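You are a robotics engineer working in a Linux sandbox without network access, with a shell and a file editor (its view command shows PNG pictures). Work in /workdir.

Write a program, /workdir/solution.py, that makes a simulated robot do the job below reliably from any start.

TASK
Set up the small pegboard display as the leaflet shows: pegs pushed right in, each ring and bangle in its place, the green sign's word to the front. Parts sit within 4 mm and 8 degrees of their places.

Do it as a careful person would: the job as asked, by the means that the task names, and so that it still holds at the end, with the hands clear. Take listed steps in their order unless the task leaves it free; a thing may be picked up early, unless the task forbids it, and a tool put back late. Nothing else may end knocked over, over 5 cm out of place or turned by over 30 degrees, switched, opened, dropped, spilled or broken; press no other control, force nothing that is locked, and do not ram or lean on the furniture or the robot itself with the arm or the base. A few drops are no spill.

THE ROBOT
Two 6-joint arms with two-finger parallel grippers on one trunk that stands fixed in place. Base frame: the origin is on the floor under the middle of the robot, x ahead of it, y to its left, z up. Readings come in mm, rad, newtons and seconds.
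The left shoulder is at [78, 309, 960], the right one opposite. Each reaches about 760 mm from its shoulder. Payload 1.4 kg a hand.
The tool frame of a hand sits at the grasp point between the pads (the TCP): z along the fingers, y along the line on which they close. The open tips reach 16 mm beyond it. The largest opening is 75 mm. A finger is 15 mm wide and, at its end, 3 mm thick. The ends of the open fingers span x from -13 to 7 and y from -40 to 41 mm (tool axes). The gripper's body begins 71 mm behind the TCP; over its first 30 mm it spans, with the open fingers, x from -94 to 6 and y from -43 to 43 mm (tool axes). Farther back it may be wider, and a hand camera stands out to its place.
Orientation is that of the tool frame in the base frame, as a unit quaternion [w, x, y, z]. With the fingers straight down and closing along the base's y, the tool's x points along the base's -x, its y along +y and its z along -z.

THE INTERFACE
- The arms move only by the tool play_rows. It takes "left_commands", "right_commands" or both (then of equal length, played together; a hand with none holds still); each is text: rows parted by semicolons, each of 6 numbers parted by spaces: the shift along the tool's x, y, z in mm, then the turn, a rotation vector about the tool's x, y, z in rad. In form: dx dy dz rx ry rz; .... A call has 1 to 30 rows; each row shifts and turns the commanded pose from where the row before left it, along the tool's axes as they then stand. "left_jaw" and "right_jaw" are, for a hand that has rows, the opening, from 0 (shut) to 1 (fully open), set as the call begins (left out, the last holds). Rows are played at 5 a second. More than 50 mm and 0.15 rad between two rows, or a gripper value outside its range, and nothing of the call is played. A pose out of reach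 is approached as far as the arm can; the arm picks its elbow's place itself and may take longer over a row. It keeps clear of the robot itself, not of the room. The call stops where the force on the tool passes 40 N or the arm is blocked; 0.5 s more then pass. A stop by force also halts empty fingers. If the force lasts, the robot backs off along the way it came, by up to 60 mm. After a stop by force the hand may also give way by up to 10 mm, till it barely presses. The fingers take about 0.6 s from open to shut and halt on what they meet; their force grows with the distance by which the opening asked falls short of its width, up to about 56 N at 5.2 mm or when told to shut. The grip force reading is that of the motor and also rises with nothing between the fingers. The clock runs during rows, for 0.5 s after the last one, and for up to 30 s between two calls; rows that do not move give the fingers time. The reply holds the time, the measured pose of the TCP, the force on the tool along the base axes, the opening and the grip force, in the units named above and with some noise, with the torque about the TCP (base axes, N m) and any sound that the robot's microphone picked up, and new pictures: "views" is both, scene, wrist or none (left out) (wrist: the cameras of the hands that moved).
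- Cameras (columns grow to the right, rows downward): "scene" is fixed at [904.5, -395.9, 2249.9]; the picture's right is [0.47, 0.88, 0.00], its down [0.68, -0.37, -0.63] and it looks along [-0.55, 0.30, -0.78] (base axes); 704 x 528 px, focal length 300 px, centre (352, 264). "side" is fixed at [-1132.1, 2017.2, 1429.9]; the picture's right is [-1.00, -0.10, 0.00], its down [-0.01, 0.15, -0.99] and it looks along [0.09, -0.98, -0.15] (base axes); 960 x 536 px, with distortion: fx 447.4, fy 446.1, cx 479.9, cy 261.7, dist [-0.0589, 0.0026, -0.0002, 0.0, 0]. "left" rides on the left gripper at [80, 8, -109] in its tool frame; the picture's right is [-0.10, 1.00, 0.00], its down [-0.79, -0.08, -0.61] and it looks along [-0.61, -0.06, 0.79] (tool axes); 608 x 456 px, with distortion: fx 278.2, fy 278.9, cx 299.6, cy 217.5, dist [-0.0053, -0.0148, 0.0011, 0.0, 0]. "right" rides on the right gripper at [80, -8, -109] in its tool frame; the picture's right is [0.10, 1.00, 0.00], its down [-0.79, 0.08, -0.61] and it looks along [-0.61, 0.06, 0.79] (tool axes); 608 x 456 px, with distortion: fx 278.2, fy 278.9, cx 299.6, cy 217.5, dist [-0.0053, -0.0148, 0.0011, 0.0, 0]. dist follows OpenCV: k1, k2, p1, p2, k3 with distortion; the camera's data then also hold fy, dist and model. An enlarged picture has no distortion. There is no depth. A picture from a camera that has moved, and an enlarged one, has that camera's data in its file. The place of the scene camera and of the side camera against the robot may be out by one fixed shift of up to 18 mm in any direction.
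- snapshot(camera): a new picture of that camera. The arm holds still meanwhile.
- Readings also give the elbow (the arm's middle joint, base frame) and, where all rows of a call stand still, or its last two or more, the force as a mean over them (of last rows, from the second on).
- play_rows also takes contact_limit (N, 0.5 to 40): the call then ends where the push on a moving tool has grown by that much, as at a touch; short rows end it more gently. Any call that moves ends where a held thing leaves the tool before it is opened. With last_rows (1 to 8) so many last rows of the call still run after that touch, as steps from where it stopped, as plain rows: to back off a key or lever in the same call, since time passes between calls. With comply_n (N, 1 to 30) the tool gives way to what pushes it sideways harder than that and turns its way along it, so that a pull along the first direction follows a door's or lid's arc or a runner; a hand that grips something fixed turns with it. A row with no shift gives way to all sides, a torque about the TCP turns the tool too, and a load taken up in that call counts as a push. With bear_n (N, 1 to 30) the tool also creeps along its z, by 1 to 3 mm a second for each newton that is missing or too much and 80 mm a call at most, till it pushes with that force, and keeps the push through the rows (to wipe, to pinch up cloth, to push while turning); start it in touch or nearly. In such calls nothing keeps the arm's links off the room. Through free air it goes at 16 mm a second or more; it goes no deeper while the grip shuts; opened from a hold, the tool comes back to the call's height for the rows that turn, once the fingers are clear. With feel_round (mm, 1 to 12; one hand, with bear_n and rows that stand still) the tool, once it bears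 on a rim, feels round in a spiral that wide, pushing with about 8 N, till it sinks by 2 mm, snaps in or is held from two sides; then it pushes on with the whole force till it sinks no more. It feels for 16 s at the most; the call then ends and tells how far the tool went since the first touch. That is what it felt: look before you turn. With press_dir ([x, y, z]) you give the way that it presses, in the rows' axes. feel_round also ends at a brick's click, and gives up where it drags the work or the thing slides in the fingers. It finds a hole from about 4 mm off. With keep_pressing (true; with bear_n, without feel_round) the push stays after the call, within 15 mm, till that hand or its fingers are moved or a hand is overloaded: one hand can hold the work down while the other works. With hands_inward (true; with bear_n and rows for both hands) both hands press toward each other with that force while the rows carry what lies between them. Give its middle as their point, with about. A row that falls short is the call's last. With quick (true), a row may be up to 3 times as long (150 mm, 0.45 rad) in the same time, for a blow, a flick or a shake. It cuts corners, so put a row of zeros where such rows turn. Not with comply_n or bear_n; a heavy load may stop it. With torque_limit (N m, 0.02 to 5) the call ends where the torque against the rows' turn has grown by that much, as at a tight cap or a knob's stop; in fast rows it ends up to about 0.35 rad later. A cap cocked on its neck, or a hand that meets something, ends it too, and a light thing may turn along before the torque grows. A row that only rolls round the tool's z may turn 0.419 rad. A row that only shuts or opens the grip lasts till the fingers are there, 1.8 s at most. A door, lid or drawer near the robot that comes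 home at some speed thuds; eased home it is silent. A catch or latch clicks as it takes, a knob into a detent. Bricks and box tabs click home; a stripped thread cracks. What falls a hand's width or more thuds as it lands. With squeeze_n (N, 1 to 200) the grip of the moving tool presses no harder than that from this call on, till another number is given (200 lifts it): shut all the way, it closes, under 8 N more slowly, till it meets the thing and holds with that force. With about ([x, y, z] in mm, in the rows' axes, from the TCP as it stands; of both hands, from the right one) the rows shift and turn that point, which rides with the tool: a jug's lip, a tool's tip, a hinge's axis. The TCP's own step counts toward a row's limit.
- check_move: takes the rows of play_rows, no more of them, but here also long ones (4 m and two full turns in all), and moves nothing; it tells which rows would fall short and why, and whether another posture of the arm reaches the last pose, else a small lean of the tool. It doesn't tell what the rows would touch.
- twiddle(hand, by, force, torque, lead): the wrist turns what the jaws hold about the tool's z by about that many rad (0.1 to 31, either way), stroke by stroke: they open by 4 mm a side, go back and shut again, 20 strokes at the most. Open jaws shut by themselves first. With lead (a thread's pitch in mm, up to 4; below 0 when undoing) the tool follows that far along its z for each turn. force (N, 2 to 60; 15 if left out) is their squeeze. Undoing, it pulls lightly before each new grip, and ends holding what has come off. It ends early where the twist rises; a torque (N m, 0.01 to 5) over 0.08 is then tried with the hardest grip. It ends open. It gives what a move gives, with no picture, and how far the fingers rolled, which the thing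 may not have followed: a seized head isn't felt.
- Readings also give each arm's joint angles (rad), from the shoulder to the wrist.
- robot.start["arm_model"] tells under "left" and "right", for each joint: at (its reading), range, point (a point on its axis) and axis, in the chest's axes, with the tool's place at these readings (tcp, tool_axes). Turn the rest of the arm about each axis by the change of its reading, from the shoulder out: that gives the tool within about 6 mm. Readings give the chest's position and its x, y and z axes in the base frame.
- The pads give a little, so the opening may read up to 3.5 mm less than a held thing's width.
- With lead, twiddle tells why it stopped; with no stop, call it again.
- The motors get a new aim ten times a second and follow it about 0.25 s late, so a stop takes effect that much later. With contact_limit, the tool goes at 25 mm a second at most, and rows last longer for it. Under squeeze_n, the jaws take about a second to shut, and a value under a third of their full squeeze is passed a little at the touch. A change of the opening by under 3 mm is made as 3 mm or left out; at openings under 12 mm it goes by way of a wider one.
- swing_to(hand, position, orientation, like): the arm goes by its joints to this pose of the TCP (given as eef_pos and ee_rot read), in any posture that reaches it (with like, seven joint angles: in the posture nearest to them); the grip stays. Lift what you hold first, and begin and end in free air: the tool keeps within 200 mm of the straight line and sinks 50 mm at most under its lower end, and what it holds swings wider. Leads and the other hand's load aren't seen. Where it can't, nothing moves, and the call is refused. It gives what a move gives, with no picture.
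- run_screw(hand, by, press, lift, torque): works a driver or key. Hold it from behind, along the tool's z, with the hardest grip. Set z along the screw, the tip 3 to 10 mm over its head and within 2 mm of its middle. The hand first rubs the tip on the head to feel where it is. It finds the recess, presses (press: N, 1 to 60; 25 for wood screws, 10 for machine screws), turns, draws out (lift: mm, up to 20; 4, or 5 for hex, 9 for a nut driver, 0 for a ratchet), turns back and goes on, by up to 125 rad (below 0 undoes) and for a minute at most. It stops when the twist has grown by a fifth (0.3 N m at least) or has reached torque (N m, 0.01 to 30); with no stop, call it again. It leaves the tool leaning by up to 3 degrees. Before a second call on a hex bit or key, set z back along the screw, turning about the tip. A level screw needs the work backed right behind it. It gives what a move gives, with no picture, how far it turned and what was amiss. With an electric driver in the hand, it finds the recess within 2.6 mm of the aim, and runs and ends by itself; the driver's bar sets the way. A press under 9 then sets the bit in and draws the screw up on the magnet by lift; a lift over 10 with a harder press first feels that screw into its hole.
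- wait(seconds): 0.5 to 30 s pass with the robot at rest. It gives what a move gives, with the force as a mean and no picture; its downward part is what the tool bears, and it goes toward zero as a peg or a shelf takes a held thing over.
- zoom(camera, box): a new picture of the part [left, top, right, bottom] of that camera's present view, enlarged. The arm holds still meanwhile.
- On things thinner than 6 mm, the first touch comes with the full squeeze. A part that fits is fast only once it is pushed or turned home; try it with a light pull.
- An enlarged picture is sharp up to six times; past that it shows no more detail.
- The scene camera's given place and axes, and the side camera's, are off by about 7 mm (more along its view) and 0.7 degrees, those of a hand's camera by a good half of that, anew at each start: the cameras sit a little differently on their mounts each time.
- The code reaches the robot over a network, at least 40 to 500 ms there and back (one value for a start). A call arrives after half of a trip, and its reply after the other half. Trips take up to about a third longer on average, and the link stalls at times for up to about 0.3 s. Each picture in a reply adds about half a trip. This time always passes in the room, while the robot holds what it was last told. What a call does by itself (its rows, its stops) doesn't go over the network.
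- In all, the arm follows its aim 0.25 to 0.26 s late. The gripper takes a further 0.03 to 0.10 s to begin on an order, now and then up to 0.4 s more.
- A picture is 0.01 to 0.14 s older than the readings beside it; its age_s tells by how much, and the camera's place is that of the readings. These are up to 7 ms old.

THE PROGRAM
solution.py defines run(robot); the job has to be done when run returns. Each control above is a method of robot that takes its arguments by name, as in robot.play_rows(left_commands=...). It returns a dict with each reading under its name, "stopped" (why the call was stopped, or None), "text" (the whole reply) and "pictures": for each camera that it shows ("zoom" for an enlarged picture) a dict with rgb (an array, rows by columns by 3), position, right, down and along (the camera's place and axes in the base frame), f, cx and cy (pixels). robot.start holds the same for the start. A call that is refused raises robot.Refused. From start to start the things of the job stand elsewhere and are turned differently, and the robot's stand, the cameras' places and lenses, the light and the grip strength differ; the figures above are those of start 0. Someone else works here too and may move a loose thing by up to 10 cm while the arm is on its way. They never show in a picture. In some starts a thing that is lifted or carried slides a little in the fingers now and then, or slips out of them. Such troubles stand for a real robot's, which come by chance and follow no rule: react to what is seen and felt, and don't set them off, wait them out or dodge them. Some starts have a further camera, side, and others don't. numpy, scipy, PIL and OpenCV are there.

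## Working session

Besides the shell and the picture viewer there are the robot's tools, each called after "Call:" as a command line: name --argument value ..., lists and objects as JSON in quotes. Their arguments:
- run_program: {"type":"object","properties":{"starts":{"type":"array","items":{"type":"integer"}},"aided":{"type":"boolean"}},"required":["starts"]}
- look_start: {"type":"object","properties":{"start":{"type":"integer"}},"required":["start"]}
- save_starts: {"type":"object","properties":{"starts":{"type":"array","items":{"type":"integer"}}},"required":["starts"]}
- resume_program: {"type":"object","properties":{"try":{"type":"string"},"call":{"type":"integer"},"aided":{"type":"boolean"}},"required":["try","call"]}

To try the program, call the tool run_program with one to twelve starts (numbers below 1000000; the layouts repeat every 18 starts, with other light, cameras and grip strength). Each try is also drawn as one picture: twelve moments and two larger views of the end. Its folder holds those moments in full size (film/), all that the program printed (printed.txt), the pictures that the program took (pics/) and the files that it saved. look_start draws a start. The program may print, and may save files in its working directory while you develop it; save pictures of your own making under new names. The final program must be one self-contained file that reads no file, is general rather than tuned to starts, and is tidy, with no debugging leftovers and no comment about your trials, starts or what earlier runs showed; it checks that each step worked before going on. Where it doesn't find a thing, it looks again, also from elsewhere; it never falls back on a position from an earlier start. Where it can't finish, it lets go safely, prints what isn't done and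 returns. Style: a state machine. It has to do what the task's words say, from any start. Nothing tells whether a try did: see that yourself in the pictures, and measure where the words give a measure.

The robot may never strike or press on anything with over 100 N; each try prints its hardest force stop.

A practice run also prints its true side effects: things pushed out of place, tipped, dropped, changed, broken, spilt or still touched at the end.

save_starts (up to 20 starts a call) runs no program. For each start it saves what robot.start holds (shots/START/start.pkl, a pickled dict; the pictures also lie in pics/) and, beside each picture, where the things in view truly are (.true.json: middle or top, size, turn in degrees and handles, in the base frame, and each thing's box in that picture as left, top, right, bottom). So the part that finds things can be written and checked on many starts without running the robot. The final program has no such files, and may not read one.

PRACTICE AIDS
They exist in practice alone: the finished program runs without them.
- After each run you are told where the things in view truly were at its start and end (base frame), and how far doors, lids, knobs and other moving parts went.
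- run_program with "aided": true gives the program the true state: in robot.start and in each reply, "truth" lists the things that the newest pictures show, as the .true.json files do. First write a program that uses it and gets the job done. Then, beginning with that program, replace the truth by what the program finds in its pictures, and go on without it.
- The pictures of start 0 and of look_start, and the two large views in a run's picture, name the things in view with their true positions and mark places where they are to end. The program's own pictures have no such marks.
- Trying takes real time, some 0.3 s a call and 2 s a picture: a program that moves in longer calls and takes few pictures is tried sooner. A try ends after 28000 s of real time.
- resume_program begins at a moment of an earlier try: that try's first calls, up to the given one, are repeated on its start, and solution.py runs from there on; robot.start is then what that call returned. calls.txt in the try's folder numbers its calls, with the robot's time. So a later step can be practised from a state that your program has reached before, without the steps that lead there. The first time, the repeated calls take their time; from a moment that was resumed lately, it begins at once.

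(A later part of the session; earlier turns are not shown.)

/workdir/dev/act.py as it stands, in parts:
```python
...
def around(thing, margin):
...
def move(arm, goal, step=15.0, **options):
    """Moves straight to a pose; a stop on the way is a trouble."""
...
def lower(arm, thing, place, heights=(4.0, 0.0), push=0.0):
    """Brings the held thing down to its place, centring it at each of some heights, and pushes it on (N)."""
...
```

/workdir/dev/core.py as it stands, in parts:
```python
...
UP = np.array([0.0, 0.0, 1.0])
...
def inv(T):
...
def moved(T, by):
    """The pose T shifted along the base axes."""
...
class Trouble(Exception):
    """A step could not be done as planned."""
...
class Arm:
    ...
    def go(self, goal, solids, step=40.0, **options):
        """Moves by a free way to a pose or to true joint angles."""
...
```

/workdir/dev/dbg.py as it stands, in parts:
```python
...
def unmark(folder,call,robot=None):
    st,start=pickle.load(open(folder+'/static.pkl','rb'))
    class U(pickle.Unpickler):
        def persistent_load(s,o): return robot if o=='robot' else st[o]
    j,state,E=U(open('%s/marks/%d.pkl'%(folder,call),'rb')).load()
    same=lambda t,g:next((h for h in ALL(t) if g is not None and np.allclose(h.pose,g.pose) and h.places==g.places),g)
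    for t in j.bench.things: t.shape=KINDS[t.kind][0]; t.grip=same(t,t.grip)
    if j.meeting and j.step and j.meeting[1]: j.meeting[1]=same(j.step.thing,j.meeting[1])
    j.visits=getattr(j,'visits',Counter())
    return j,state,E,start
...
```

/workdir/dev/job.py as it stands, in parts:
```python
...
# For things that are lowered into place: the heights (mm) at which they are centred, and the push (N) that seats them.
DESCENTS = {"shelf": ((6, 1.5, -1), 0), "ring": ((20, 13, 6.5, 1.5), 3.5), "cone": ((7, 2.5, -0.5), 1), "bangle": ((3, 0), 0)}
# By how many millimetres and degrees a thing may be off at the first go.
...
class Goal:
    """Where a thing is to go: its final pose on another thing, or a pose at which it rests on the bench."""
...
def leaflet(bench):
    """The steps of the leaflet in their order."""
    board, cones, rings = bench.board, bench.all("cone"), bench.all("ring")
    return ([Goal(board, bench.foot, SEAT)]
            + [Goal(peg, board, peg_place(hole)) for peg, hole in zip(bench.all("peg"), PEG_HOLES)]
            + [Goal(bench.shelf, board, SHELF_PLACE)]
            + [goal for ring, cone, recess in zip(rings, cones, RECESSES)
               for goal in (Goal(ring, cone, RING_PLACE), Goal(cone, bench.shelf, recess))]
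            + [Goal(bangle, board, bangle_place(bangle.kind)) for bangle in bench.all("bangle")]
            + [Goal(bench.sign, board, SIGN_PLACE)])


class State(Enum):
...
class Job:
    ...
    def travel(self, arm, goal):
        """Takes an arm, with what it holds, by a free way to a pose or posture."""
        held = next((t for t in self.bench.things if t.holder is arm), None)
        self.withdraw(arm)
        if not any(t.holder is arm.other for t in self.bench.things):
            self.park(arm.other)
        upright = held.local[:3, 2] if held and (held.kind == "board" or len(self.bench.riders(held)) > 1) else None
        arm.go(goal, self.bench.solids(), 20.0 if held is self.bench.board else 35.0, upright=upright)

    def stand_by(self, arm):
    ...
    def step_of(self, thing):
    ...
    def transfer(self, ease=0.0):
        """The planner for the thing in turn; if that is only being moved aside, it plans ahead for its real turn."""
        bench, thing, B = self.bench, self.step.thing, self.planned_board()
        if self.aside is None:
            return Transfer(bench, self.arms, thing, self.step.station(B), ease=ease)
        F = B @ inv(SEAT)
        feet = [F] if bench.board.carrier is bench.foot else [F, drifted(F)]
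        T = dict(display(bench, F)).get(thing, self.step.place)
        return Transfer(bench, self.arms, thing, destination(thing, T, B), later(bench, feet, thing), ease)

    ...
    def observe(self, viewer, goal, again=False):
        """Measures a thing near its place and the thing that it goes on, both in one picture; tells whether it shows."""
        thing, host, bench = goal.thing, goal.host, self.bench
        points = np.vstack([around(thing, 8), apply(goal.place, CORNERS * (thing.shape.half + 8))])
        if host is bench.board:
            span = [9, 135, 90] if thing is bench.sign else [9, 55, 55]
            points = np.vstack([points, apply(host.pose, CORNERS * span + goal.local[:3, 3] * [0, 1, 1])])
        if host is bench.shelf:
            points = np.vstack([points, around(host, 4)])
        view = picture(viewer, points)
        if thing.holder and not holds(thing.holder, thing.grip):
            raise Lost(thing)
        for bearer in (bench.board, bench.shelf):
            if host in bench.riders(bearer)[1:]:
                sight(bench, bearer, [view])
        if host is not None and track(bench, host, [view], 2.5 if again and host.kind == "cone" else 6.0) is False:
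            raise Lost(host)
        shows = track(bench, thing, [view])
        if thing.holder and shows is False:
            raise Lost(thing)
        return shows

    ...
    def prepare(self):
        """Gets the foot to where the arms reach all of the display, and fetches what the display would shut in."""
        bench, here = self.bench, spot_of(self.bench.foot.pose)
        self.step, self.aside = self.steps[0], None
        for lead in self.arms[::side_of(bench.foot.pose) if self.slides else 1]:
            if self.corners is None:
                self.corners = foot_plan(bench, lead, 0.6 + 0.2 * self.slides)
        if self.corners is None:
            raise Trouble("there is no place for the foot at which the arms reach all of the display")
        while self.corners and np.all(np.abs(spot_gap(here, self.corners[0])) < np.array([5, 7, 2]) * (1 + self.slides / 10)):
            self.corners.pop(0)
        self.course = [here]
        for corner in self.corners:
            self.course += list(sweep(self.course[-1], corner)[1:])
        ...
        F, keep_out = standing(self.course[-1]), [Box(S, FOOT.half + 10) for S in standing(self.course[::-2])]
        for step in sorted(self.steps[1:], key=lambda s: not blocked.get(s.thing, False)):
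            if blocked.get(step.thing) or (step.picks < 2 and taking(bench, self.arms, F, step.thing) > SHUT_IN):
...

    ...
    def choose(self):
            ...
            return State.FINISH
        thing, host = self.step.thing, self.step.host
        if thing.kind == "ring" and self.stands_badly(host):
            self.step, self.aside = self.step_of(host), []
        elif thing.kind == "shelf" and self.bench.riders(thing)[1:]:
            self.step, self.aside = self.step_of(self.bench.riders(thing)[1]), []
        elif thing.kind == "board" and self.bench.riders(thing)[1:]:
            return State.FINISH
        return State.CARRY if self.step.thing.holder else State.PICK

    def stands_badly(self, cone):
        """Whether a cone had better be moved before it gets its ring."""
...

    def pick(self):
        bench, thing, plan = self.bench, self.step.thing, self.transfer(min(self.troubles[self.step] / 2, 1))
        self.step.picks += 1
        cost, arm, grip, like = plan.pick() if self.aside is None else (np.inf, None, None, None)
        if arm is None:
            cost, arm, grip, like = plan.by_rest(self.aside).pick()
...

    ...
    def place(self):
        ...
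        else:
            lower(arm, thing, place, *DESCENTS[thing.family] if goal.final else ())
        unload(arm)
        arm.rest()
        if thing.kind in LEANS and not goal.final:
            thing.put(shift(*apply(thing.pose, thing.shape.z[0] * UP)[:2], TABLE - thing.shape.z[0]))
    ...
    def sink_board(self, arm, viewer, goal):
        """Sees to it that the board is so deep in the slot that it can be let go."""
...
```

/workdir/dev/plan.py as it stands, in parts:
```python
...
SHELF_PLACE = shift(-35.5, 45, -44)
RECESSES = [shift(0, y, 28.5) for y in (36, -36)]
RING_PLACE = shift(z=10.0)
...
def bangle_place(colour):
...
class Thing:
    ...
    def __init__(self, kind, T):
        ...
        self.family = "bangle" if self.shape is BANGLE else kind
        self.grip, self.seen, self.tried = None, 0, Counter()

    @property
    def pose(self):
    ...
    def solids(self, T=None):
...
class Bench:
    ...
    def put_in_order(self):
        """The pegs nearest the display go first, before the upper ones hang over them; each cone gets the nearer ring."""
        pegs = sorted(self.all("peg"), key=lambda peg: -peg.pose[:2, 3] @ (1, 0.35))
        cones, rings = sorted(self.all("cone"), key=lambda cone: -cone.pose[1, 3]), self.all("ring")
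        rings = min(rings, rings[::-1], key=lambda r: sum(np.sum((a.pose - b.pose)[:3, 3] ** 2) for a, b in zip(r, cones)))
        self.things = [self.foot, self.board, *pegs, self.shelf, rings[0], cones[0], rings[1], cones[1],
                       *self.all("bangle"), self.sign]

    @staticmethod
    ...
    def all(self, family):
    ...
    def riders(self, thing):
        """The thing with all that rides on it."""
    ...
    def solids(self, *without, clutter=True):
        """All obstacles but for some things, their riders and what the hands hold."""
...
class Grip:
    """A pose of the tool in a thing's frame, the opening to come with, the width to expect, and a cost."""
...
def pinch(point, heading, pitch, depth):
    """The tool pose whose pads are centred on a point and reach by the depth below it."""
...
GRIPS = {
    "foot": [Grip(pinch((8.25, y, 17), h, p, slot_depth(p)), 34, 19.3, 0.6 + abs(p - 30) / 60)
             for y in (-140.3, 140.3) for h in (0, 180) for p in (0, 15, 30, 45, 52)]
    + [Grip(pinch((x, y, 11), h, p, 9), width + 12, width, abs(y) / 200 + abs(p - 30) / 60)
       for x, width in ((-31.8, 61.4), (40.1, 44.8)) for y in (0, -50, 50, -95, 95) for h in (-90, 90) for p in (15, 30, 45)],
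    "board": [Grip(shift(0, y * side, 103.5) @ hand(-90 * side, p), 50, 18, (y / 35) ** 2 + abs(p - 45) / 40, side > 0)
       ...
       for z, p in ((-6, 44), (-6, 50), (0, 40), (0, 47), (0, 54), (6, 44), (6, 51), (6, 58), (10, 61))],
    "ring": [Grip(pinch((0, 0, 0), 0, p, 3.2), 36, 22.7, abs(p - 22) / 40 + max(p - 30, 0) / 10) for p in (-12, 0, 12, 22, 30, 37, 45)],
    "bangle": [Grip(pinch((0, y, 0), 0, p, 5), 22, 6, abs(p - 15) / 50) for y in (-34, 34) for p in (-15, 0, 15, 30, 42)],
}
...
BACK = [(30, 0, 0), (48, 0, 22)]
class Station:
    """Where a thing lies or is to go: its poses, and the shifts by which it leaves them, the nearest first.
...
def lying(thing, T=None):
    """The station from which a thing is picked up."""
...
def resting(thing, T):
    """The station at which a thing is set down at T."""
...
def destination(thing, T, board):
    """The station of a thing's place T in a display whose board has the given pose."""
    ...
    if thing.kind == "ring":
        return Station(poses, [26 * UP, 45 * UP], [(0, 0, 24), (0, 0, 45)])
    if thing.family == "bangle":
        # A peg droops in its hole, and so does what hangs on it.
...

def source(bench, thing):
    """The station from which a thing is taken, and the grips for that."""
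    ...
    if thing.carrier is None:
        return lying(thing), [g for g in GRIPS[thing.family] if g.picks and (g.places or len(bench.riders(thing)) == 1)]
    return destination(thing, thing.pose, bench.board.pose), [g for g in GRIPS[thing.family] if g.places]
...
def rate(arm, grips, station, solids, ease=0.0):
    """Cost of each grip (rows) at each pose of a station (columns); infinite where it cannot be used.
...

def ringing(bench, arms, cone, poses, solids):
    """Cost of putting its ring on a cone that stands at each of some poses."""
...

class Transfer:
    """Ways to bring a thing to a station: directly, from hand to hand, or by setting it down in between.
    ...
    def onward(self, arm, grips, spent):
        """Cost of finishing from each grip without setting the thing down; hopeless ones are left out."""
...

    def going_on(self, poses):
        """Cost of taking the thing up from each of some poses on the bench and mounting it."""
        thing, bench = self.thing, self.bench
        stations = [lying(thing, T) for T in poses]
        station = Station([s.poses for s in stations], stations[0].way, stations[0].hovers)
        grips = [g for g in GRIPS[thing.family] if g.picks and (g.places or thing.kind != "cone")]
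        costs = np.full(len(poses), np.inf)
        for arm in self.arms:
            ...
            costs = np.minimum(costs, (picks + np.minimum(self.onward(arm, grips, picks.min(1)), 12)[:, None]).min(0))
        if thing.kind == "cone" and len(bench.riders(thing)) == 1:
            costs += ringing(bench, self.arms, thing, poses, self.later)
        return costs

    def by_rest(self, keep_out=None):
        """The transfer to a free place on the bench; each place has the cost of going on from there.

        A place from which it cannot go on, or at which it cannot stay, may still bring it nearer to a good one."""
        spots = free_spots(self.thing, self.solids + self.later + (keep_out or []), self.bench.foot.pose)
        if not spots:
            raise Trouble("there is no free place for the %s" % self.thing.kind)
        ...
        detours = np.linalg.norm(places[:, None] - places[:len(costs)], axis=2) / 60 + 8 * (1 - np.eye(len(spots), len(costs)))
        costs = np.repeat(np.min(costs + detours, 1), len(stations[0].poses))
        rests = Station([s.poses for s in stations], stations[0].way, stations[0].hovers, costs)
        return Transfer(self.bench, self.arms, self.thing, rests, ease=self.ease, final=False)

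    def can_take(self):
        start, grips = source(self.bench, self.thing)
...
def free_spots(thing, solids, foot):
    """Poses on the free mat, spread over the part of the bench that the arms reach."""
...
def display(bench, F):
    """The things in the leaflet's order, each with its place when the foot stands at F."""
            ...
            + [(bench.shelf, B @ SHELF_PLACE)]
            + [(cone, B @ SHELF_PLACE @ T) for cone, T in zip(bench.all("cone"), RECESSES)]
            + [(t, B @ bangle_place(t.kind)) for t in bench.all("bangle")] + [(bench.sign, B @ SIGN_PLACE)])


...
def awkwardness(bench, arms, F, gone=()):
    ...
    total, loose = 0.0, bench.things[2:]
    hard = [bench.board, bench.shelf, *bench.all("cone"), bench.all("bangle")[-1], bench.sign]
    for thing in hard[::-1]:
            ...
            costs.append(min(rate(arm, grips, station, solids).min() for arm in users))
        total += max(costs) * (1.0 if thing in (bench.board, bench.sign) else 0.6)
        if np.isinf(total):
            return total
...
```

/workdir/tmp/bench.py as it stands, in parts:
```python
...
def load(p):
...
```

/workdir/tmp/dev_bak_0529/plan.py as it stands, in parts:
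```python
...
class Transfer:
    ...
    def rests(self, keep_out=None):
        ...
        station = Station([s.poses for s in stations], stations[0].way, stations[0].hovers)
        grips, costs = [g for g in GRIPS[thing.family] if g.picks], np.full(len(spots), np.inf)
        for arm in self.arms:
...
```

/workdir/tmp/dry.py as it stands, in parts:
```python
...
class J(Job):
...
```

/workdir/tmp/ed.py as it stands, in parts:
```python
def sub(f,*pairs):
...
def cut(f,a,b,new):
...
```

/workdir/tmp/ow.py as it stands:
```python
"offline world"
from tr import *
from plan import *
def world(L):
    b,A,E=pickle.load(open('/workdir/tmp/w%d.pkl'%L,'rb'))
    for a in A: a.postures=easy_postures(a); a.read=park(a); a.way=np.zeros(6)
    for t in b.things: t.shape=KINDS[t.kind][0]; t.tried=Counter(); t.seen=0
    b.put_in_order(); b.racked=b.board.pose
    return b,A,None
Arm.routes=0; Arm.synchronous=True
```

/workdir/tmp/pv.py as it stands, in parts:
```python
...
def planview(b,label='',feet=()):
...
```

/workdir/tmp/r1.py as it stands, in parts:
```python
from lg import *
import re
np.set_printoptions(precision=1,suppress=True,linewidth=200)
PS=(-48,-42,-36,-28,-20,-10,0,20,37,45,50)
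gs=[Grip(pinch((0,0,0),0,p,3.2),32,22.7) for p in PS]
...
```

```bash
cd /workdir; cp -r dev tmp/dev_070; cd tmp; cat > e1.py <<'EOT'
from ed import *
sub('plan.py','''        """The pegs nearest the display go first, before the upper ones hang over them; each cone gets the nearer ring."""
        pegs = sorted(self.all("peg"), key=lambda peg: -peg.pose[:2, 3] @ (1, 0.35))
        cones, rings = sorted(self.all("cone"), key=lambda cone: -cone.pose[1, 3]), self.all("ring")
        rings = min(rings, rings[::-1], key=lambda r: sum(np.sum((a.pose - b.pose)[:3, 3] ** 2) for a, b in zip(r, cones)))
        self.things = [self.foot, self.board, *pegs, self.shelf, rings[0], cones[0], rings[1], cones[1],
                       *self.all("bangle"), self.sign]
''','''        """The pegs nearest the display go first, before the upper ones hang over them."""
        pegs = sorted(self.all("peg"), key=lambda peg: -peg.pose[:2, 3] @ (1, 0.35))
        cones, rings = (sorted(self.all(kind), key=lambda thing: -thing.pose[1, 3]) for kind in ("cone", "ring"))
        self.things = [self.foot, self.board, *pegs, self.shelf, *cones, *rings, *self.all("bangle"), self.sign]
''','''    "ring": [Grip(pinch((0, 0, 0), 0, p, 3.2), 36, 22.7, abs(p - 22) / 40 + max(p - 30, 0) / 10) for p in (-12, 0, 12, 22, 30, 37, 45)],
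''','''    "ring": [Grip(pinch((0, 0, 0), 0, p, 3.2), 33, 22.7, (p + 40) / 50) for p in (-40, -38, -35, -31)]
    + [Grip(pinch((0, 0, 0), 0, p, 3.2), 36, 22.7, abs(p - 22) / 40 + max(p - 30, 0) / 10, places=False)
       for p in (-12, 0, 12, 22, 30, 37, 45)],
''','''        return Station(poses, [26 * UP, 45 * UP], [(0, 0, 24), (0, 0, 45)])
''','''        # The ring comes from the middle of the shelf, where no peg hides the cone from the camera.
        inward = board[:3, 1] * np.sign((SHELF_PLACE - inv(board) @ T)[1, 3])
        return Station(poses, [25 * up, 26 * up + 32 * front + 22 * inward], BACK)
''','''[g for g in GRIPS[thing.family] if g.picks and (g.places or len(bench.riders(thing)) == 1)]''','''[g for g in GRIPS[thing.family] if g.picks]''',
'''        thing, bench = self.thing, self.bench
        stations = [lying(thing, T) for T in poses]
        station = Station([s.poses for s in stations], stations[0].way, stations[0].hovers)
        grips = [g for g in GRIPS[thing.family] if g.picks and (g.places or thing.kind != "cone")]
''','''        stations = [lying(self.thing, T) for T in poses]
        station = Station([s.poses for s in stations], stations[0].way, stations[0].hovers)
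        grips = [g for g in GRIPS[self.thing.family] if g.picks]
''','''        if thing.kind == "cone" and len(bench.riders(thing)) == 1:
            costs += ringing(bench, self.arms, thing, poses, self.later)
''','','''            + [(cone, B @ SHELF_PLACE @ T) for cone, T in zip(bench.all("cone"), RECESSES)]
''','''            + [(cone, B @ SHELF_PLACE @ T) for cone, T in zip(bench.all("cone"), RECESSES)]
            + [(ring, B @ SHELF_PLACE @ T @ RING_PLACE) for ring, T in zip(bench.all("ring"), RECESSES)]
''','''*bench.all("cone"), bench.all("bangle")[-1], bench.sign]''','''*bench.all("cone"), *bench.all("ring"), bench.all("bangle")[-1], bench.sign]''',
'''        total += max(costs) * (1.0 if thing in (bench.board, bench.sign) else 0.6)
''','''        total += max(costs) * {"board": 1.0, "sign": 1.0, "cone": 0.3, "ring": 0.3}.get(thing.kind, 0.6)
''')
cut('plan.py','def ringing(','class Transfer:','')
sub('job.py','''    board, cones, rings = bench.board, bench.all("cone"), bench.all("ring")
''','''    board = bench.board
''','''            + [goal for ring, cone, recess in zip(rings, cones, RECESSES)
               for goal in (Goal(ring, cone, RING_PLACE), Goal(cone, bench.shelf, recess))]
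''','''            + [Goal(cone, bench.shelf, recess) for cone, recess in zip(bench.all("cone"), RECESSES)]
            + [Goal(ring, cone, RING_PLACE) for ring, cone in zip(bench.all("ring"), bench.all("cone"))]
''','''        thing, host = self.step.thing, self.step.host
        if thing.kind == "ring" and self.stands_badly(host):
            self.step, self.aside = self.step_of(host), []
        elif thing.kind == "shelf" and self.bench.riders(thing)[1:]:
            self.step, self.aside = self.step_of(self.bench.riders(thing)[1]), []
        elif thing.kind == "board" and self.bench.riders(thing)[1:]:
            return State.FINISH
''','''        thing, *riders = self.bench.riders(self.step.thing)
        if riders and thing is self.bench.board:
            return State.FINISH
        if riders:
            self.step, self.aside = self.step_of(riders[-1]), []
''','''        if host is bench.shelf:
            points = np.vstack([points, around(host, 4)])
''','''        if host in bench.riders(bench.shelf):
            points = np.vstack([points, around(bench.shelf, 4)])
''','''        upright = held.local[:3, 2] if held and (held.kind == "board" or len(self.bench.riders(held)) > 1) else None
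        arm.go(goal, self.bench.solids(), 20.0 if held is self.bench.board else 35.0, upright=upright)
''','''        if held is self.bench.board:
            arm.go(goal, self.bench.solids(), 20.0, upright=held.local[:3, 2])
        else:
            arm.go(goal, self.bench.solids(), 35.0)
''','''"ring": ((20, 13, 6.5, 1.5), 3.5)''','''"ring": ((20, 13, 6.5, 1.5), 2)''',
'''            lower(arm, thing, place, *DESCENTS[thing.family] if goal.final else ())
''','''            lower(arm, thing, place, *DESCENTS[thing.family] if goal.final else ())
        if goal.final and thing is bench.shelf:
            move(arm, moved(place @ inv(thing.local), 3.5 * bench.board.pose[:3, 0] - UP), 3.0, learn=0)
''')
cut('job.py','    def stands_badly(','    def pick(self):','')
EOT
python e1.py; cat ed.py; cat dry.py; grep -n "def go(" -B1 -A42 ../dev/core.py
```

```text
def sub(f,*pairs):
    p='/workdir/dev/'+f; s=open(p).read()
    for a,b in zip(pairs[::2],pairs[1::2]):
        assert s.count(a)==1,(s.count(a),a)
        s=s.replace(a,b)
    open(p,'w').write(s)
def cut(f,a,b,new):
    p='/workdir/dev/'+f; s=open(p).read(); i=s.index(a); j=s.index(b,i+1) if b else len(s)
    open(p,'w').write(s[:i]+new+s[j:])
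"dry run: ideal fake robot, perfect perception"
from ow import *
import job,act,core,traceback
from job import *
def send(s,commands,**o):
    COUNT[0]+=1
    commands=np.clip(commands,LOW+.004,HIGH-.004)
    s.rows(commands); q=commands[-1]; before=s.read
    r=q-s.bias-s.effort(q)/STIFFNESS; d=r-s.read; s.read=s.read+np.sign(d)*np.maximum(np.abs(d)-BAND,0)
    s.way=np.clip(s.way+(s.read-before)/.003,-1,1)
    if 'jaw' in o: s.gap=o['jaw']
    return True
COUNT=[0,0]
Arm.send=send
class Pic:
    def corrected(s,by): return s
def pic(arm,points=None): COUNT[1]+=1; return Pic()
for m in(job,act): m.picture=pic; m.sight=m.track=lambda *a,**k:True
def holds(arm,grip): arm.gap=grip.width; return True
job.holds=act.holds=holds
job.seat_peg=lambda bench,arm,peg,place: move(arm,place()@shift(z=-3)@inv(peg.local))
_un=job.unload
def unl(a): J.last=a.q[2]; _un(a)
job.unload=unl
class J(Job):
    def __init__(s,L):
        b,A,_=world(L%18); arms=iter(A); job.Arm=lambda r,n:next(arms); Job.__init__(s,None); job.Arm=Arm
        s.L=L; s.bench=b; s.steps=leaflet(b); s.log=[]; s.rnd=np.random.default_rng(L)
        for a in A: a.base=shift(*s.rnd.normal(0,4,3)*(L>17))@a.base
        for a in s.arms: a.read=a.to_read(parked(a)); a.command=forward(a.stand,a.read)
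    def enter(s,state):
        t=time.time()
        try: n=getattr(s,state.name.lower())()
        except Trouble as e:
            s.log.append('TROUBLE %s %s: %s @%s'%(state.name,s.step and s.step.thing.kind,e,[f.name for f in traceback.extract_tb(e.__traceback__)][1:])); pickle.dump((s.__dict__,state),open('dry%d.pkl'%s.L,'wb'))
            if s.step is None: return None
            th=s.step.thing
            if s.aside is not None or state in(State.PREPARE,State.SLIDE): return None
            for a in s.arms: unload(a); s.exits[a]=[]; a.read=a.to_read(parked(a)); a.command=forward(a.stand,a.read)
            th.put(s.step.place,s.step.host); s.step.done=True; return State.CHOOSE
        th=s.step.thing if s.step else None; r=s.rnd.uniform(-1,1,6)
        if state in(State.PICK,State.HAND_OVER) and th.holder:
            k={'bangle':(3,1,3,4,4,2),'peg':(1,.3,1,2,4,0)}.get(th.family,(1.5,.3,1.5,1,2,1))*r
            th.local=pose(rot(np.radians(k[3:])),k[:3])@th.local
        if state is State.PLACE and th.kind=='board' and s.goal.final: s.bench.foot.put(s.bench.foot.pose@shift(-8+5*r[0],(6+5*r[1])*side_of(s.bench.foot.pose))@turn("z",(1.2+1.5*r[2])*side_of(s.bench.foot.pose)))
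        if state is State.SLIDE: s.bench.foot.put(s.bench.foot.pose@shift(3*r[0],3*r[1])@turn('z',r[2]))
        if state is State.PLACE and s.goal.final and th.kind in('ring','cone','sign','board'): s.log.append('q%.1f'%s.last)
        if state is State.PICK and th.holder: s.log.append('| %s%s:%s%d'%('~' if s.aside is not None else '',th.kind,th.holder.name[0],(GRIPS[th.family]+RIGHTING.get(th.family,[])).index(th.grip)))
        if state is State.HAND_OVER: s.log.append('>')
        if state is State.SLIDE: s.log.append('slide%s'%spot_of(s.bench.foot.pose).round().tolist())
        if state is State.PLACE and not s.goal.final: s.log.append('rest%s'%th.pose[:2,3].round().astype(int).tolist())
        if time.time()-t>15: s.log.append('(%s %.0fs)'%(state.name,time.time()-t))
        if len(s.log)>150: return None
        return n
for L in map(int,sys.argv[1:]):
    t0=time.time(); COUNT[:]=0,0; j=J(L)
    try: j.run(State.PREPARE)
    except Exception: traceback.print_exc()
    print('L%d'%L,' '.join(j.log).replace('TROUBLE','\n   TROUBLE'),COUNT,'%.0fs'%(time.time()-t0),flush=True)
529-
530:    def go(self, goal, solids, step=40.0, **options):
531-        """Moves by a free way to a pose or to true joint angles."""
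532-        goal = self.solve(goal) if np.ndim(goal) == 2 else np.asarray(goal, float)
533-        if self.room(goal) < -0.02:
534-            raise Trouble("the %s arm does not reach" % self.name)
535-        self.escape(solids)
536-        if not self.follow(self.route(goal, solids, **options), step) or self.short_of(forward(self.base, goal)):
537-            raise Trouble("the %s arm was held up on its way" % self.name)
538-        if not self.synchronous and self.clearance(self.q, solids) > 15:
539-            self.synchronise()
540-
541-    def short_of(self, goal):
542-        return np.linalg.norm(self.pose[:3, 3] - goal[:3, 3]) > 28
543-
544-    def escape(self, solids):
545-        """Steps straight away from what the arm is touching or nearly touching."""
546-        for _ in range(4):
547-            T = self.pose
548-            ways = unit(np.array([UP, -T[:3, 2], UP - T[:3, 2], (-1, 0, 0), (-1, 0, 1), (0, 1, 1), (0, -1, 1), (1, 0, 1)]))
549-            q = self.solve(np.array([[moved(T, d * way) for d in (0, 5, 10, 16)] for way in ways]))
550-            free = np.minimum(self.clearance(q, solids), 12) - 100 * (self.room(q) < min(0, self.room(self.q)) - 0.01)
551-            k = int(free.sum(1).argmax())
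552-            if free[k, 0] > 3 or free[k, -1] < free[k, 0] + 2 or not self.line(moved(T, 16 * ways[k]), 8.0):
553-                return
554-
555-    def rest(self, rows=0, **options):
556-        """Takes the lead off all joints, so that friction holds the arm where it is, and waits for some rows."""
557-        return self.send(list(self.spaced([self.aim(self.read)], 10.0)) + [self.aim(self.read)] * rows, **options)
558-
559-    def settle(self, goal, point=(0, 0, 0), tolerance=0.7, lever=40.0, weights=None, tries=14):
560-        """Nudges single joints until a point of the tool is where the goal pose has it."""
561-        scale = np.diag([1, 1, 1, lever, lever, lever])
562-        if weights is not None:
563-            scale[:3, :3] = weights
564-        extra, misses = np.full(6, -0.002), []
565-        for _ in range(tries):
566-            T = self.pose
567-            here = apply(T, point)
568-            miss = scale @ np.r_[apply(goal, point) - here, log(goal[:3, :3] @ T[:3, :3].T)]
569-            misses.append(np.linalg.norm(miss))
570-            if misses[-1] < tolerance or (len(misses) > 4 and min(misses[-4:]) > max(0.8 * misses[-5], 2.0)):
571-                break
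572-            rows = scale @ jacobian(self.base, self.q, here)
```

```bash
cd /workdir/tmp; cat > e1.py <<'EOT'
from ed import *
sub('job.py','''dict(display(bench, F)).get(thing, self.step.place)''','''dict(display(bench, F))[thing]''')
EOT
python e1.py; python - <<'EOT'
s=open('dry.py').read()
s=s.replace("class J(Job):\n","class J(Job):\n    def sink_board(s,*a): pass\n")
s=s.replace("""    print('L%d'%L,' '.join(j.log).replace('TROUBLE','\\n   TROUBLE')""","""    import re
    print('L%d'%L,re.sub(r'\\| peg:\\w+ > ','',' '.join(j.log)).replace('TROUBLE','\\n   TROUBLE').replace(', ',',').replace('.0','').replace('| ','').replace(' rest','')""")
open('dry.py','w').write(s)
EOT
export OMP_NUM_THREADS=1 OPENBLAS_NUM_THREADS=1; (python dry.py 0 1 2 3 4 5 6 7 8 > d0.txt 2>&1 &) ; (python dry.py 9 10 11 12 13 14 15 16 17 > d1.txt 2>&1 &); sleep 570; cat d0.txt d1.txt
```

```text
L0 (PREPARE 20s) ~shelf:l2[398,254] ~sign:l3[678,366] slide[531,95,32] board:l2 q1.5 shelf:l6 > cone:r6[468,-96] cone:l2 q1.6 cone:r7[580,-348] cone:r6[496,-96] cone:l6[370,240] cone:l2 q1.5 ring:r7[552,-208] ring:r8[468,-110] ring:l1 q1.5 ring:r7[468,-110] ring:l2 q1.2 orange:r6 teal:r0 pink:r0 purple:r9[496,-124] purple:l4 sign:l3 q1.2 [661, 247] 114s
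L1 (PREPARE 21s) slide[506,76,28] board:l2 q1.5 shelf:r11 > cone:r1 q1.1 cone:r7[300,240] cone:l0 q1.6 ring:r8[244,226] ring:l0 q1.6 ring:r8[328,184] ring:l0 q1.3 orange:l3 teal:r0 pink:l3 purple:l4 sign:l3 q1.4 [533, 205] 107s
L2 (PREPARE 21s) slide[508,-24,24] board:l2 q1.2 shelf:r6 > cone:r2 q1.2 cone:r6[258,142] cone:l0 q1.3 ring:r1 q1.3 ring:r7[272,128] ring:l0 q1 orange:l3 teal:r0 pink:r0 purple:r0 sign:l4 q1.2 [517, 199] 84s
L3 (PREPARE 20s) ~cone:r12[566,-180] slide[597,155,28] board:l3 q1.1 shelf:l10 > cone:r6[328,170] cone:l2 q1.5 cone:r7[356,198] cone:l1 q1.4 ring:r8[328,170] ring:l0 q1.4 ring:r8[328,170] ring:l0 q1.3 orange:r7 teal:r7 pink:r1 purple:r0 sign:l14 q1 [567, 217] 130s
L4 (PREPARE 25s) slide[548,-31,25] board:l3 q1.1 shelf:r11 > cone:r7[328,114] cone:l1 q1.3 cone:r7[440,184] cone:l1 q1 ring:r8[342,114] ring:l0 q1.3 ring:r7[328,114] ring:l0 q1 orange:r5 teal:r0 pink:r0 purple:r0[342,-250] purple:l4 sign:l4 q1.1 [575, 217] 127s
L9 (PREPARE 23s) slide[505,-28,13] board:l3 q1.2 shelf:r7 > cone:r7[384,156] cone:l1 q1.5 cone:r6[314,128] cone:l1 q1.3 ring:r0 q1.3 ring:r7[258,86] ring:l0 q1.1 orange:r5 teal:r0 pink:r0 purple:r7[342,-208] purple:l4 sign:l4 q1 [551, 211] 105s
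L10 ~cone:r6[412,86] ~cone:r15[370,16] ~ring:r7[412,-138] ~orange:r9[664,-334] ~pink:r7[524,-124] ~pink:r3[538,-82] ~pink:l3[622,380] ~purple:r8[538,-68] ~purple:r3[538,-68] ~purple:r4[538,-68] ~purple:r9[538,-68] ~purple:r3[538,-68] ~purple:r8[538,-68] ~purple:r2[538,-68] ~purple:l9[538,-68] ~purple:r7[538,-68] ~purple:r4[538,-68] ~purple:r9[538,-68] ~purple:r3[538,-68] ~purple:r8[538,-68] ~purple:r2[538,-68] ~purple:l9[538,-68] ~purple:r7[524,-110] ~purple:r2[538,-68] ~purple:r4[538,-68] ~purple:r9[538,-68] ~purple:r3[538,-68] ~purple:r8[538,-68] ~purple:r7[538,-68] ~purple:l9[706,366] ~ring:r10[580,-348] slide[662,-91,-157] slide[662,-93,-74] slide[548,-177,-44] board:l11 > q1.5 shelf:l6 > cone:r6[370,-194] cone:r1 q1 cone:r2 q1.2 ring:r8[370,142] ring:r0 q1 ring:r8[370,-208] ring:r0 q1.3 orange:r9 teal:r8 pink:l3 
   TROUBLE PICK purple: no hand can take the purple @['pick'] sign:l3[552,156] sign:l2[426,156] sign:r8 q1.3 [1125, 405] 230s
L11 (PREPARE 31s) slide[478,-7,11] board:l2 q1.3 shelf:l2[257,240] shelf:r11 > cone:r6[244,184] cone:l2 q1.6 cone:r2 q1.7 ring:r0 q1.3 ring:r7[244,184] ring:l0 q1.4 orange:r5 teal:r0 pink:l3 purple:l4 sign:l4 q1.4 [528, 205] 129s
```

```bash
cd /workdir/tmp; sleep 480; tail -n +6 d0.txt; tail -n +5 d1.txt; cat pv.py | head -40
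```

```text
L5 (PREPARE 19s) slide[541,14,17] board:l3 q1.1 shelf:l10 > cone:r7[370,184] cone:l1 q1.5 cone:r6[328,170] cone:l1 q1.3 ring:r7[314,100] ring:l0 q1.4 ring:r8[328,170] ring:l0 q1.1 orange:r6 teal:r0 pink:r0 purple:r0 sign:l4 q1 [546, 211] 101s
L6 (PREPARE 28s) slide[491,50,15] board:l2 q1.4 shelf:l0[300,170] shelf:r10 > cone:r0 q1 cone:r6[300,184] cone:l0 q1.6 ring:l1 q1.7 ring:r0 q1.3 orange:r6 teal:r0 pink:l3 purple:l4 sign:l3 q1.2 [508, 199] 115s
L7 (PREPARE 21s) ~cone:r6[258,226] slide[499,-58,20] board:l2 q1.1 shelf:r6 > cone:l1 q1.4 cone:r6[258,156] cone:l0 q1.2 ring:r0 q1.4 ring:r7[258,156] ring:l0 q1.1 orange:r5 teal:r0 pink:l3 purple:r0 sign:l4 q1.1 [532, 205] 110s
L8 (PREPARE 22s) ~cone:l10[244,310] ~cone:r7[229,1] slide[533,74,27] board:l2 q1.4 shelf:l6 > cone:l1 q1.6 cone:l1 q1.4 ring:r7[244,170] ring:l0 q1.6 ring:r8[244,128] ring:l0 q1.3 orange:r6 teal:r6 pink:l3 purple:l4 sign:l22 q1 [550, 211] 120s
L12 (PREPARE 26s) ~cone:r6 (PICK 16s)[412,-26] ~cone:r6 (PICK 17s)[496,-166] ~sign:l2[622,478] slide[571,105,168] slide[571,104,93] slide[528,104,32] board:l2 q1.5 shelf:l6 > cone:l2 q1.6 cone:r7[342,212] cone:l1 q1.4 ring:r7[566,-278] ring:r8[566,-278] ring:r7[566,-278] ring:r8[566,-278] ring:r0 
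   TROUBLE PLACE ring: the right arm does not reach @['place','withdraw','move','line'] ring:r9[524,-194] ring:r7[482,-194] ring:r8[482,-194] ring:r7[482,-194] ring:r6[440,-194] ring:r8[328,156] ring:l0 q1.3 orange:r6 teal:r0 pink:l3 purple:r0[454,-110] purple:l3 sign:l3 q1.2 [774, 282] 169s
L13 (PREPARE 25s) ~cone:l10[314,408] slide[541,102,31] board:l2 q1.4 shelf:l10 > cone:l1 q1.7 cone:r7[342,240] cone:l1 q1.4 ring:r9[342,240] ring:l0 q1.5 ring:r9[384,240] ring:l0 q1.2 orange:r2 teal:r6 pink:r1 purple:r0 sign:l3 q1.2 [549, 211] 117s
L14 (PREPARE 37s) slide[556,44,32] board:l2 q1.2 peg:l4[328,-40] shelf:l6 > cone:l7[342,268] cone:l1 q1.4 cone:l6[370,310] cone:l0 q1.4 ring:r8[286,226] ring:l0 q1.4 ring:r8[286,226] ring:l0 q1.2 orange:l3 teal:l3 pink:l3 purple:l4 sign:l4 q1.3 [560, 217] 121s
L15 (PREPARE 20s) slide[522,11,16] board:l3 q1.2 shelf:l5 > cone:r7[244,240] cone:l2 q1.4 cone:r6[230,156] cone:l1 q1.3 ring:r0 q1 ring:r7[244,114] ring:l0 q1.3 orange:r6 teal:r0 pink:l3 purple:r5 sign:l4 q1.1 [529, 205] 111s
"plan view of a bench"
from ow import *
COL=dict(foot=(60,120,180),board=(200,200,200),shelf=(80,100,200),sign=(60,160,60),peg=(40,140,220),cone=(220,140,60),ring=(0,220,255),orange=(0,140,255),teal=(160,160,0),pink=(200,120,255),purple=(200,40,140))
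S=0.42
def px(p): return np.int32(np.round(np.stack([(520-np.asarray(p)[...,1])*S,(860-np.asarray(p)[...,0])*S],-1)))
def poly(im,s,c,t=-1):
    pts=apply(s.pose,np.array([(a,b,d) for a in(-1,1) for b in(-1,1) for d in(-1,1)])*s.half)
    if isinstance(s,Can) and abs(s.pose[2,2])>.9: cv2.circle(im,tuple(px(s.pose[:3,3]).tolist()),int(s.half[0]*S),c,t)
    elif t<0: cv2.fillConvexPoly(im,cv2.convexHull(px(pts)),c)
    else: cv2.polylines(im,[cv2.convexHull(px(pts))],True,c,t)
def planview(b,label='',feet=()):
    im=np.full((int(700*S),int(1020*S),3),255,np.uint8)
    y,x=np.mgrid[:im.shape[0],:im.shape[1]]; P=np.stack([860-y/S,520-x/S,0*x+TABLE+1.],-1)
    im[b.clutter[0].distance(P)<0]=(170,170,170)
    poly(im,b.rack,(0,0,0),1); poly(im,b.cradle,(0,0,0),1)
    for t in b.things:
        for s in t.solids(): poly(im,s,COL[t.kind])
    F=b.foot.pose; cv2.line(im,tuple(px(apply(F,[8,-130,0])).tolist()),tuple(px(apply(F,[8,130,0])).tolist()),(0,0,0),2)
    cv2.circle(im,tuple(px(apply(F,[-45,0,0])).tolist()),2,(0,0,0),-1)
    for F in feet: poly(im,Box(F,FOOT.half),(0,0,255),1)
    for x in(400,500,600,700): cv2.line(im,tuple(px([x,520]).tolist()),tuple(px([x,495]).tolist()),(0,0,0),1)
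    cv2.putText(im,label,(5,im.shape[0]-6),0,.5,(0,0,0)); im[:,-1]=0; im[-1]=0
    return im
if __name__=='__main__':
    ims=[]
    for L in range(18):
        b,A,V=world(L); ims.append(planview(b,'L%d'%L))
        pickle.dump((b,A),open('b%d.pkl'%L,'wb')) if 0 else None
    sheet(ims,4,'m.png')
```

```bash
cd /workdir/tmp; export OMP_NUM_THREADS=1 OPENBLAS_NUM_THREADS=1; cat > v1.py <<'EOT'
from pv import *
ims=[]
for L in (10,12):
    b,A,V=world(L); ims.append(planview(b,'L%d'%L))
    d,st=pickle.load(open('dry%d.pkl'%L,'rb')); ims.append(planview(d['bench'],'L%d later'%L))
im=np.vstack([np.hstack(ims[:2]),np.hstack(ims[2:])]); cv2.imwrite('m.png',cv2.resize(im,None,fx=1.5,fy=1.5))
EOT
python v1.py; tail -n 2 d1.txt | cut -c1-400
```

```text
L14 (PREPARE 37s) slide[556,44,32] board:l2 q1.2 peg:l4[328,-40] shelf:l6 > cone:l7[342,268] cone:l1 q1.4 cone:l6[370,310] cone:l0 q1.4 ring:r8[286,226] ring:l0 q1.4 ring:r8[286,226] ring:l0 q1.2 orange:l3 teal:l3 pink:l3 purple:l4 sign:l4 q1.3 [560, 217] 121s
L15 (PREPARE 20s) slide[522,11,16] board:l3 q1.2 shelf:l5 > cone:r7[244,240] cone:l2 q1.4 cone:r6[230,156] cone:l1 q1.3 ring:r0 q1 ring:r7[244,114] ring:l0 q1.3 orange:r6 teal:r0 pink:l3 purple:r5 sign:l4 q1.1 [529, 205] 111s
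```

View /workdir/tmp/m.png

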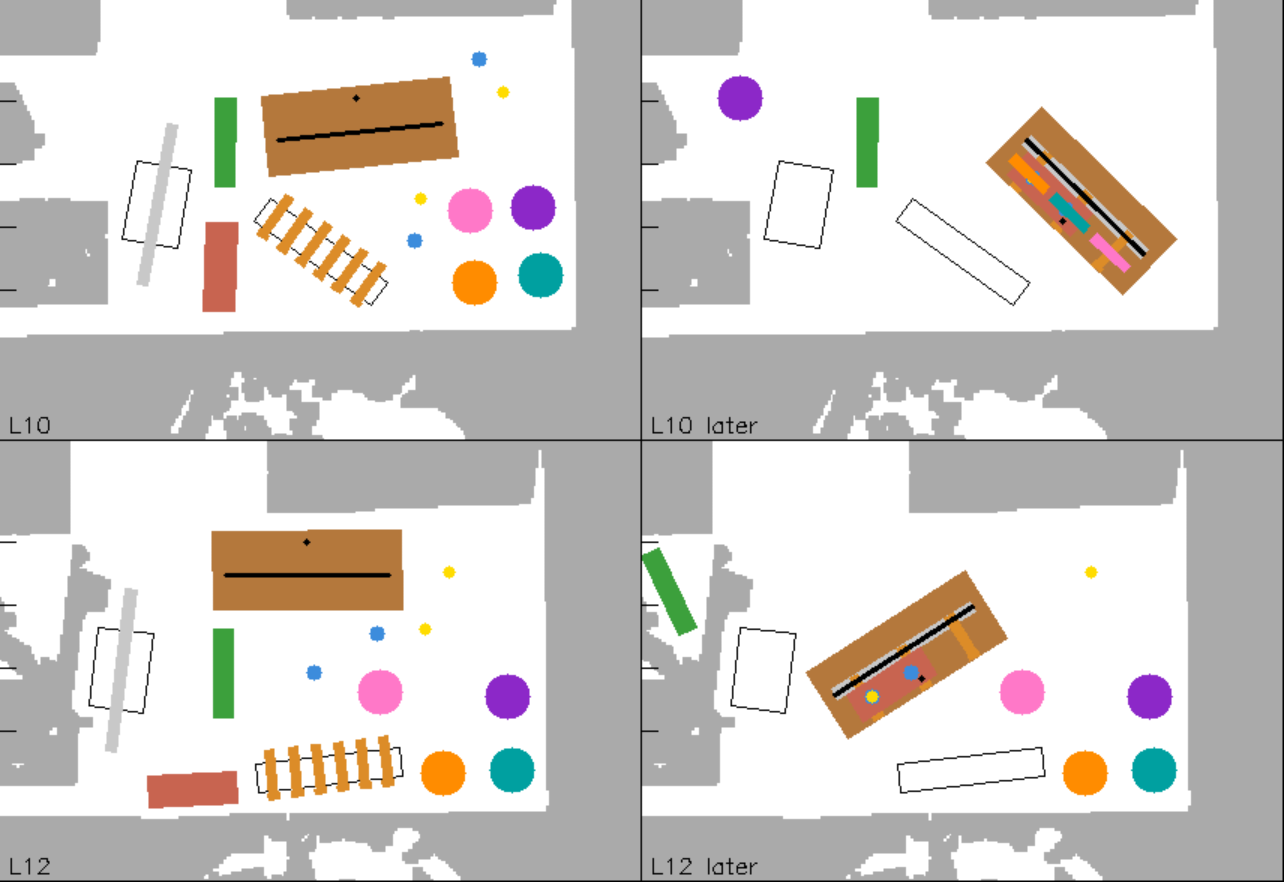

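```bash
cd /workdir/tmp; export OMP_NUM_THREADS=1 OPENBLAS_NUM_THREADS=1; cat > e1.py <<'EOT'
from ed import *
sub('plan.py','''        self.grip, self.seen, self.tried = None, 0, Counter()
''','''        self.grip, self.seen, self.tried, self.visited = None, 0, Counter(), []
''','''        A place from which it cannot go on, or at which it cannot stay, may still bring it nearer to a good one."""
''','''        A place from which it cannot go on, or at which it cannot stay, may still bring it nearer to a good one.
        Places at which it has been before give way to others."""
''','''        costs = np.repeat(np.min(costs + detours, 1), len(stations[0].poses))
''','''        stale = 3.0 * sum((np.linalg.norm(places - p, axis=1) < 35 for p in self.thing.visited), np.zeros(len(spots)))
        costs = np.repeat(np.min(costs + stale[:len(costs)] + detours, 1) + stale, len(stations[0].poses))
''')
sub('job.py','''        self.step.picks += 1
''','''        self.step.picks += 1
        thing.visited.append(thing.pose[:3, 3])
''')
sub('dbg.py','''t.grip=same(t,t.grip)''','''t.grip=same(t,t.grip); t.visited=getattr(t,'visited',[])''')
EOT
python e1.py; cat ow.py | head -30; cat > v2.py <<'EOT'
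from ow import *
from job import *
np.set_printoptions(precision=1,suppress=True,linewidth=200)
d,st=pickle.load(open('dry10.pkl','rb')); b=d['bench']; A=d['arms']; t=b.all('purple') or [x for x in b.things if x.kind=='purple']; t=t[0]; t.visited=[]
print(t.pose[:3,3])
for ease in (0,.5,1):
    for arm in A: print(ease,arm.name,rate(arm,source(b,t)[1],lying(t),b.solids(t),ease).min(1))
    p=Transfer(b,A,t,destination(t,b.board.pose@bangle_place('purple'),b.board.pose),ease=ease); print(p.pick()[0],p.by_rest().pick()[0])
EOT
python v2.py; tail -n 2 d1.txt | cut -c1-400
```

```text
"offline world"
from tr import *
from plan import *
def world(L):
    b,A,E=pickle.load(open('/workdir/tmp/w%d.pkl'%L,'rb'))
    for a in A: a.postures=easy_postures(a); a.read=park(a); a.way=np.zeros(6)
    for t in b.things: t.shape=KINDS[t.kind][0]; t.tried=Counter(); t.seen=0
    b.put_in_order(); b.racked=b.board.pose
    return b,A,None
Arm.routes=0; Arm.synchronous=True
[706.  365.9 749.1]
0 left [inf inf inf inf inf inf inf inf inf inf]
0 right [inf inf inf inf inf inf inf inf inf inf]
inf inf
0.5 left [inf inf inf inf inf inf inf inf inf inf]
0.5 right [inf inf inf inf inf inf inf inf inf inf]
inf inf
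1 left [inf inf inf inf inf inf inf inf inf inf]
1 right [inf inf inf inf inf inf inf inf inf inf]
inf inf
L15 (PREPARE 20s) slide[522,11,16] board:l3 q1.2 shelf:l5 > cone:r7[244,240] cone:l2 q1.4 cone:r6[230,156] cone:l1 q1.3 ring:r0 q1 ring:r7[244,114] ring:l0 q1.3 orange:r6 teal:r0 pink:l3 purple:r5 sign:l4 q1.1 [529, 205] 111s
L16 (PREPARE 23s) ~cone:l6 (PICK 16s)[440,44] slide[580,123,20] board:l7 q1.1 shelf:l10 > cone:l2 q1.6 cone:r7[342,198] cone:l0 q1.3 ring:r8[328,184] ring:l0 q1.6 ring:r8[328,184] ring:l0 q1.3 orange:r7 teal:r7 pink:l3 purple:l4 sign:l2[524,-68] sign:l4 q0.9 [572, 217] 113s
```

```bash
cd /workdir/tmp; export OMP_NUM_THREADS=1 OPENBLAS_NUM_THREADS=1; tail -n 1 d1.txt | cut -c1-400; sed -i 's/t.seen=0$/t.seen=0; t.visited=[]/' ow.py; cat > e1.py <<'EOT'
from ed import *
cut('plan.py','    def going_on(self, poses):','    def can_take(self):','''    def fetching(self, arm, poses, solids):
        """The grips that take the thing up, and the cost of each (rows) at each of some poses on the bench (columns)."""
        stations, grips = [lying(self.thing, T) for T in poses], [g for g in GRIPS[self.thing.family] if g.picks]
        station = Station([s.poses for s in stations], stations[0].way, stations[0].hovers)
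        return grips, rate(arm, grips, station, solids).reshape(len(grips), len(poses), -1).min(2)

    def going_on(self, poses):
        """Cost of taking the thing up from each of some poses on the bench and mounting it."""
        costs = []
        for arm in self.arms:
            grips, picks = self.fetching(arm, poses, self.later)
            costs.append((picks + np.minimum(self.onward(arm, grips, picks.min(1)), 12)[:, None]).min(0))
        return np.min(costs, 0)

    def by_rest(self, keep_out=None):
        """The transfer to a free place on the bench; each place has the cost of going on from there.

        A place from which it cannot go on, or at which it cannot stay, may still bring it nearer to a good one.
        Places at which it has been before give way to others."""
        thing, foot = self.thing, self.bench.foot.pose
        lasting = free_spots(thing, self.solids + self.later + (keep_out or []), foot)
        spots = lasting + (free_spots(thing, self.solids, foot) if keep_out else [])
        if not lasting:
            raise Trouble("there is no free place for the %s" % thing.kind)
        places, stations = np.array(spots)[:, :3, 3], [resting(thing, T) for T in spots]
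        stale = sum((3.0 * (np.linalg.norm(places - p, axis=1) < 35) for p in thing.visited), np.zeros(len(spots)))
        staying = np.r_[self.going_on(lasting), np.full(len(spots) - len(lasting), np.inf)] + stale
        passing = np.min(np.minimum(staying, 30) + np.linalg.norm(places[:, None] - places, axis=2) / 60, 1) + stale
        passing += 7 + np.min([self.fetching(arm, spots, self.solids)[1].min(0) for arm in self.arms], 0)
        costs = np.repeat(np.minimum(staying, passing), len(stations[0].poses))
        rests = Station([s.poses for s in stations], stations[0].way, stations[0].hovers, costs)
        return Transfer(self.bench, self.arms, thing, rests, ease=self.ease, final=False)

''')
sub('job.py','''key=lambda s: not blocked.get(s.thing, False)):''','''key=lambda s: (not blocked.get(s.thing, False), -s.thing.shape.half.max())):''')
EOT
python e1.py; pkill -f dry.py; (python dry.py 10 28 46 > d0.txt 2>&1 &) ; (python dry.py 12 30 48 > d1.txt 2>&1 &); sleep 540; cat d0.txt d1.txt
```

```text
L16 (PREPARE 23s) ~cone:l6 (PICK 16s)[440,44] slide[580,123,20] board:l7 q1.1 shelf:l10 > cone:l2 q1.6 cone:r7[342,198] cone:l0 q1.3 ring:r8[328,184] ring:l0 q1.6 ring:r8[328,184] ring:l0 q1.3 orange:r7 teal:r7 pink:l3 purple:l4 sign:l2[524,-68] sign:l4 q0.9 [572, 217] 113s
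L10 ~orange:r2[384,72] ~pink:r7[384,-152] ~purple:r9[664,-334] ~cone:r6[580,-348] ~cone:r15[453,-124] ~ring:r7[370,2] ~ring:r10[538,-362] slide[665,-90,-157] slide[662,-91,-139] slide[662,-92,-72] slide[550,-178,-44] board:l6 > q1.8 shelf:l6 > cone:r8[636,-250] cone:r1 q1 cone:r2 q1.1 ring:r8[622,-250] ring:r0 q1 ring:r9[369,-278] ring:r3[370,-222] ring:r8[608,-264] ring:r9[454,114] ring:l7[370,142] ring:l8[426,142] ring:l7[454,100] ring:l6[370,184] ring:l0[370,142] ring:l1[426,142] ring:l8[552,2] ring:r8[622,-250] ring:r0 q1.3 orange:l2 teal:r8 pink:r8 purple:r4 sign:l3[552,156] sign:l2[426,156] sign:r8 q1.3 [932, 336] 223s
L12 (PREPARE 19s) ~sign:l2[622,478] ~cone:r6 (PICK 19s)[412,-26] ~cone:r6 (PICK 19s)[496,-166] slide[571,105,168] slide[571,104,93] slide[529,104,32] board:l2 q1.5 shelf:l6 > cone:l2 q1.6 cone:r7[342,212] cone:l1 q1.4 ring:r7[566,-278] ring:r8[566,-236] ring:r7[566,-194] ring:r8[524,-236] ring:r6[398,-236] ring:r7[328,156] ring:l0 q1.5 ring:r9[524,-194] ring:r7[482,-194] ring:r8[538,-278] ring:r7[412,-208] ring:r8[328,156] ring:l0 q1.4 orange:r6 teal:r0 pink:l3 purple:r0 sign:l3 q1.3 [779, 283] 178s
L30 (PREPARE 19s) ~sign:l3[412,-180] ~cone:r6 (PICK 22s)[370,156] ~cone:r6 (PICK 22s)[370,212] slide[569,102,136] slide[543,102,31] board:l2 q1.3 shelf:l10 > cone:l2 q1.5 cone:l1 q1.4 ring:r8[370,170] ring:l0 q1.5 ring:r9[482,-194] ring:r7[328,156] ring:l0 q1.2 orange:r2 teal:r6 pink:l3 purple:r7[454,-40] purple:l3 sign:l4 q1.4 [627, 232] 176s
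L48 (PREPARE 18s) ~sign:l2[622,478] ~cone:r6 (PICK 19s)[412,-26] ~cone:r6 (PICK 19s)[496,-166] slide[572,101,167] slide[572,102,90] slide[530,105,31] board:l2 q1.4 shelf:l6 > cone:l2 q1.6 cone:r7[314,198] cone:l1 q1.4 ring:r7[482,-208] ring:r8[328,156] ring:l0 q1.4 ring:r9[524,-194] ring:r7[482,-194] ring:r8[328,156] ring:l0 q1.3 orange:r6 teal:r0 pink:l3 purple:r9 sign:l3 q1.2 [676, 247] 169s
```

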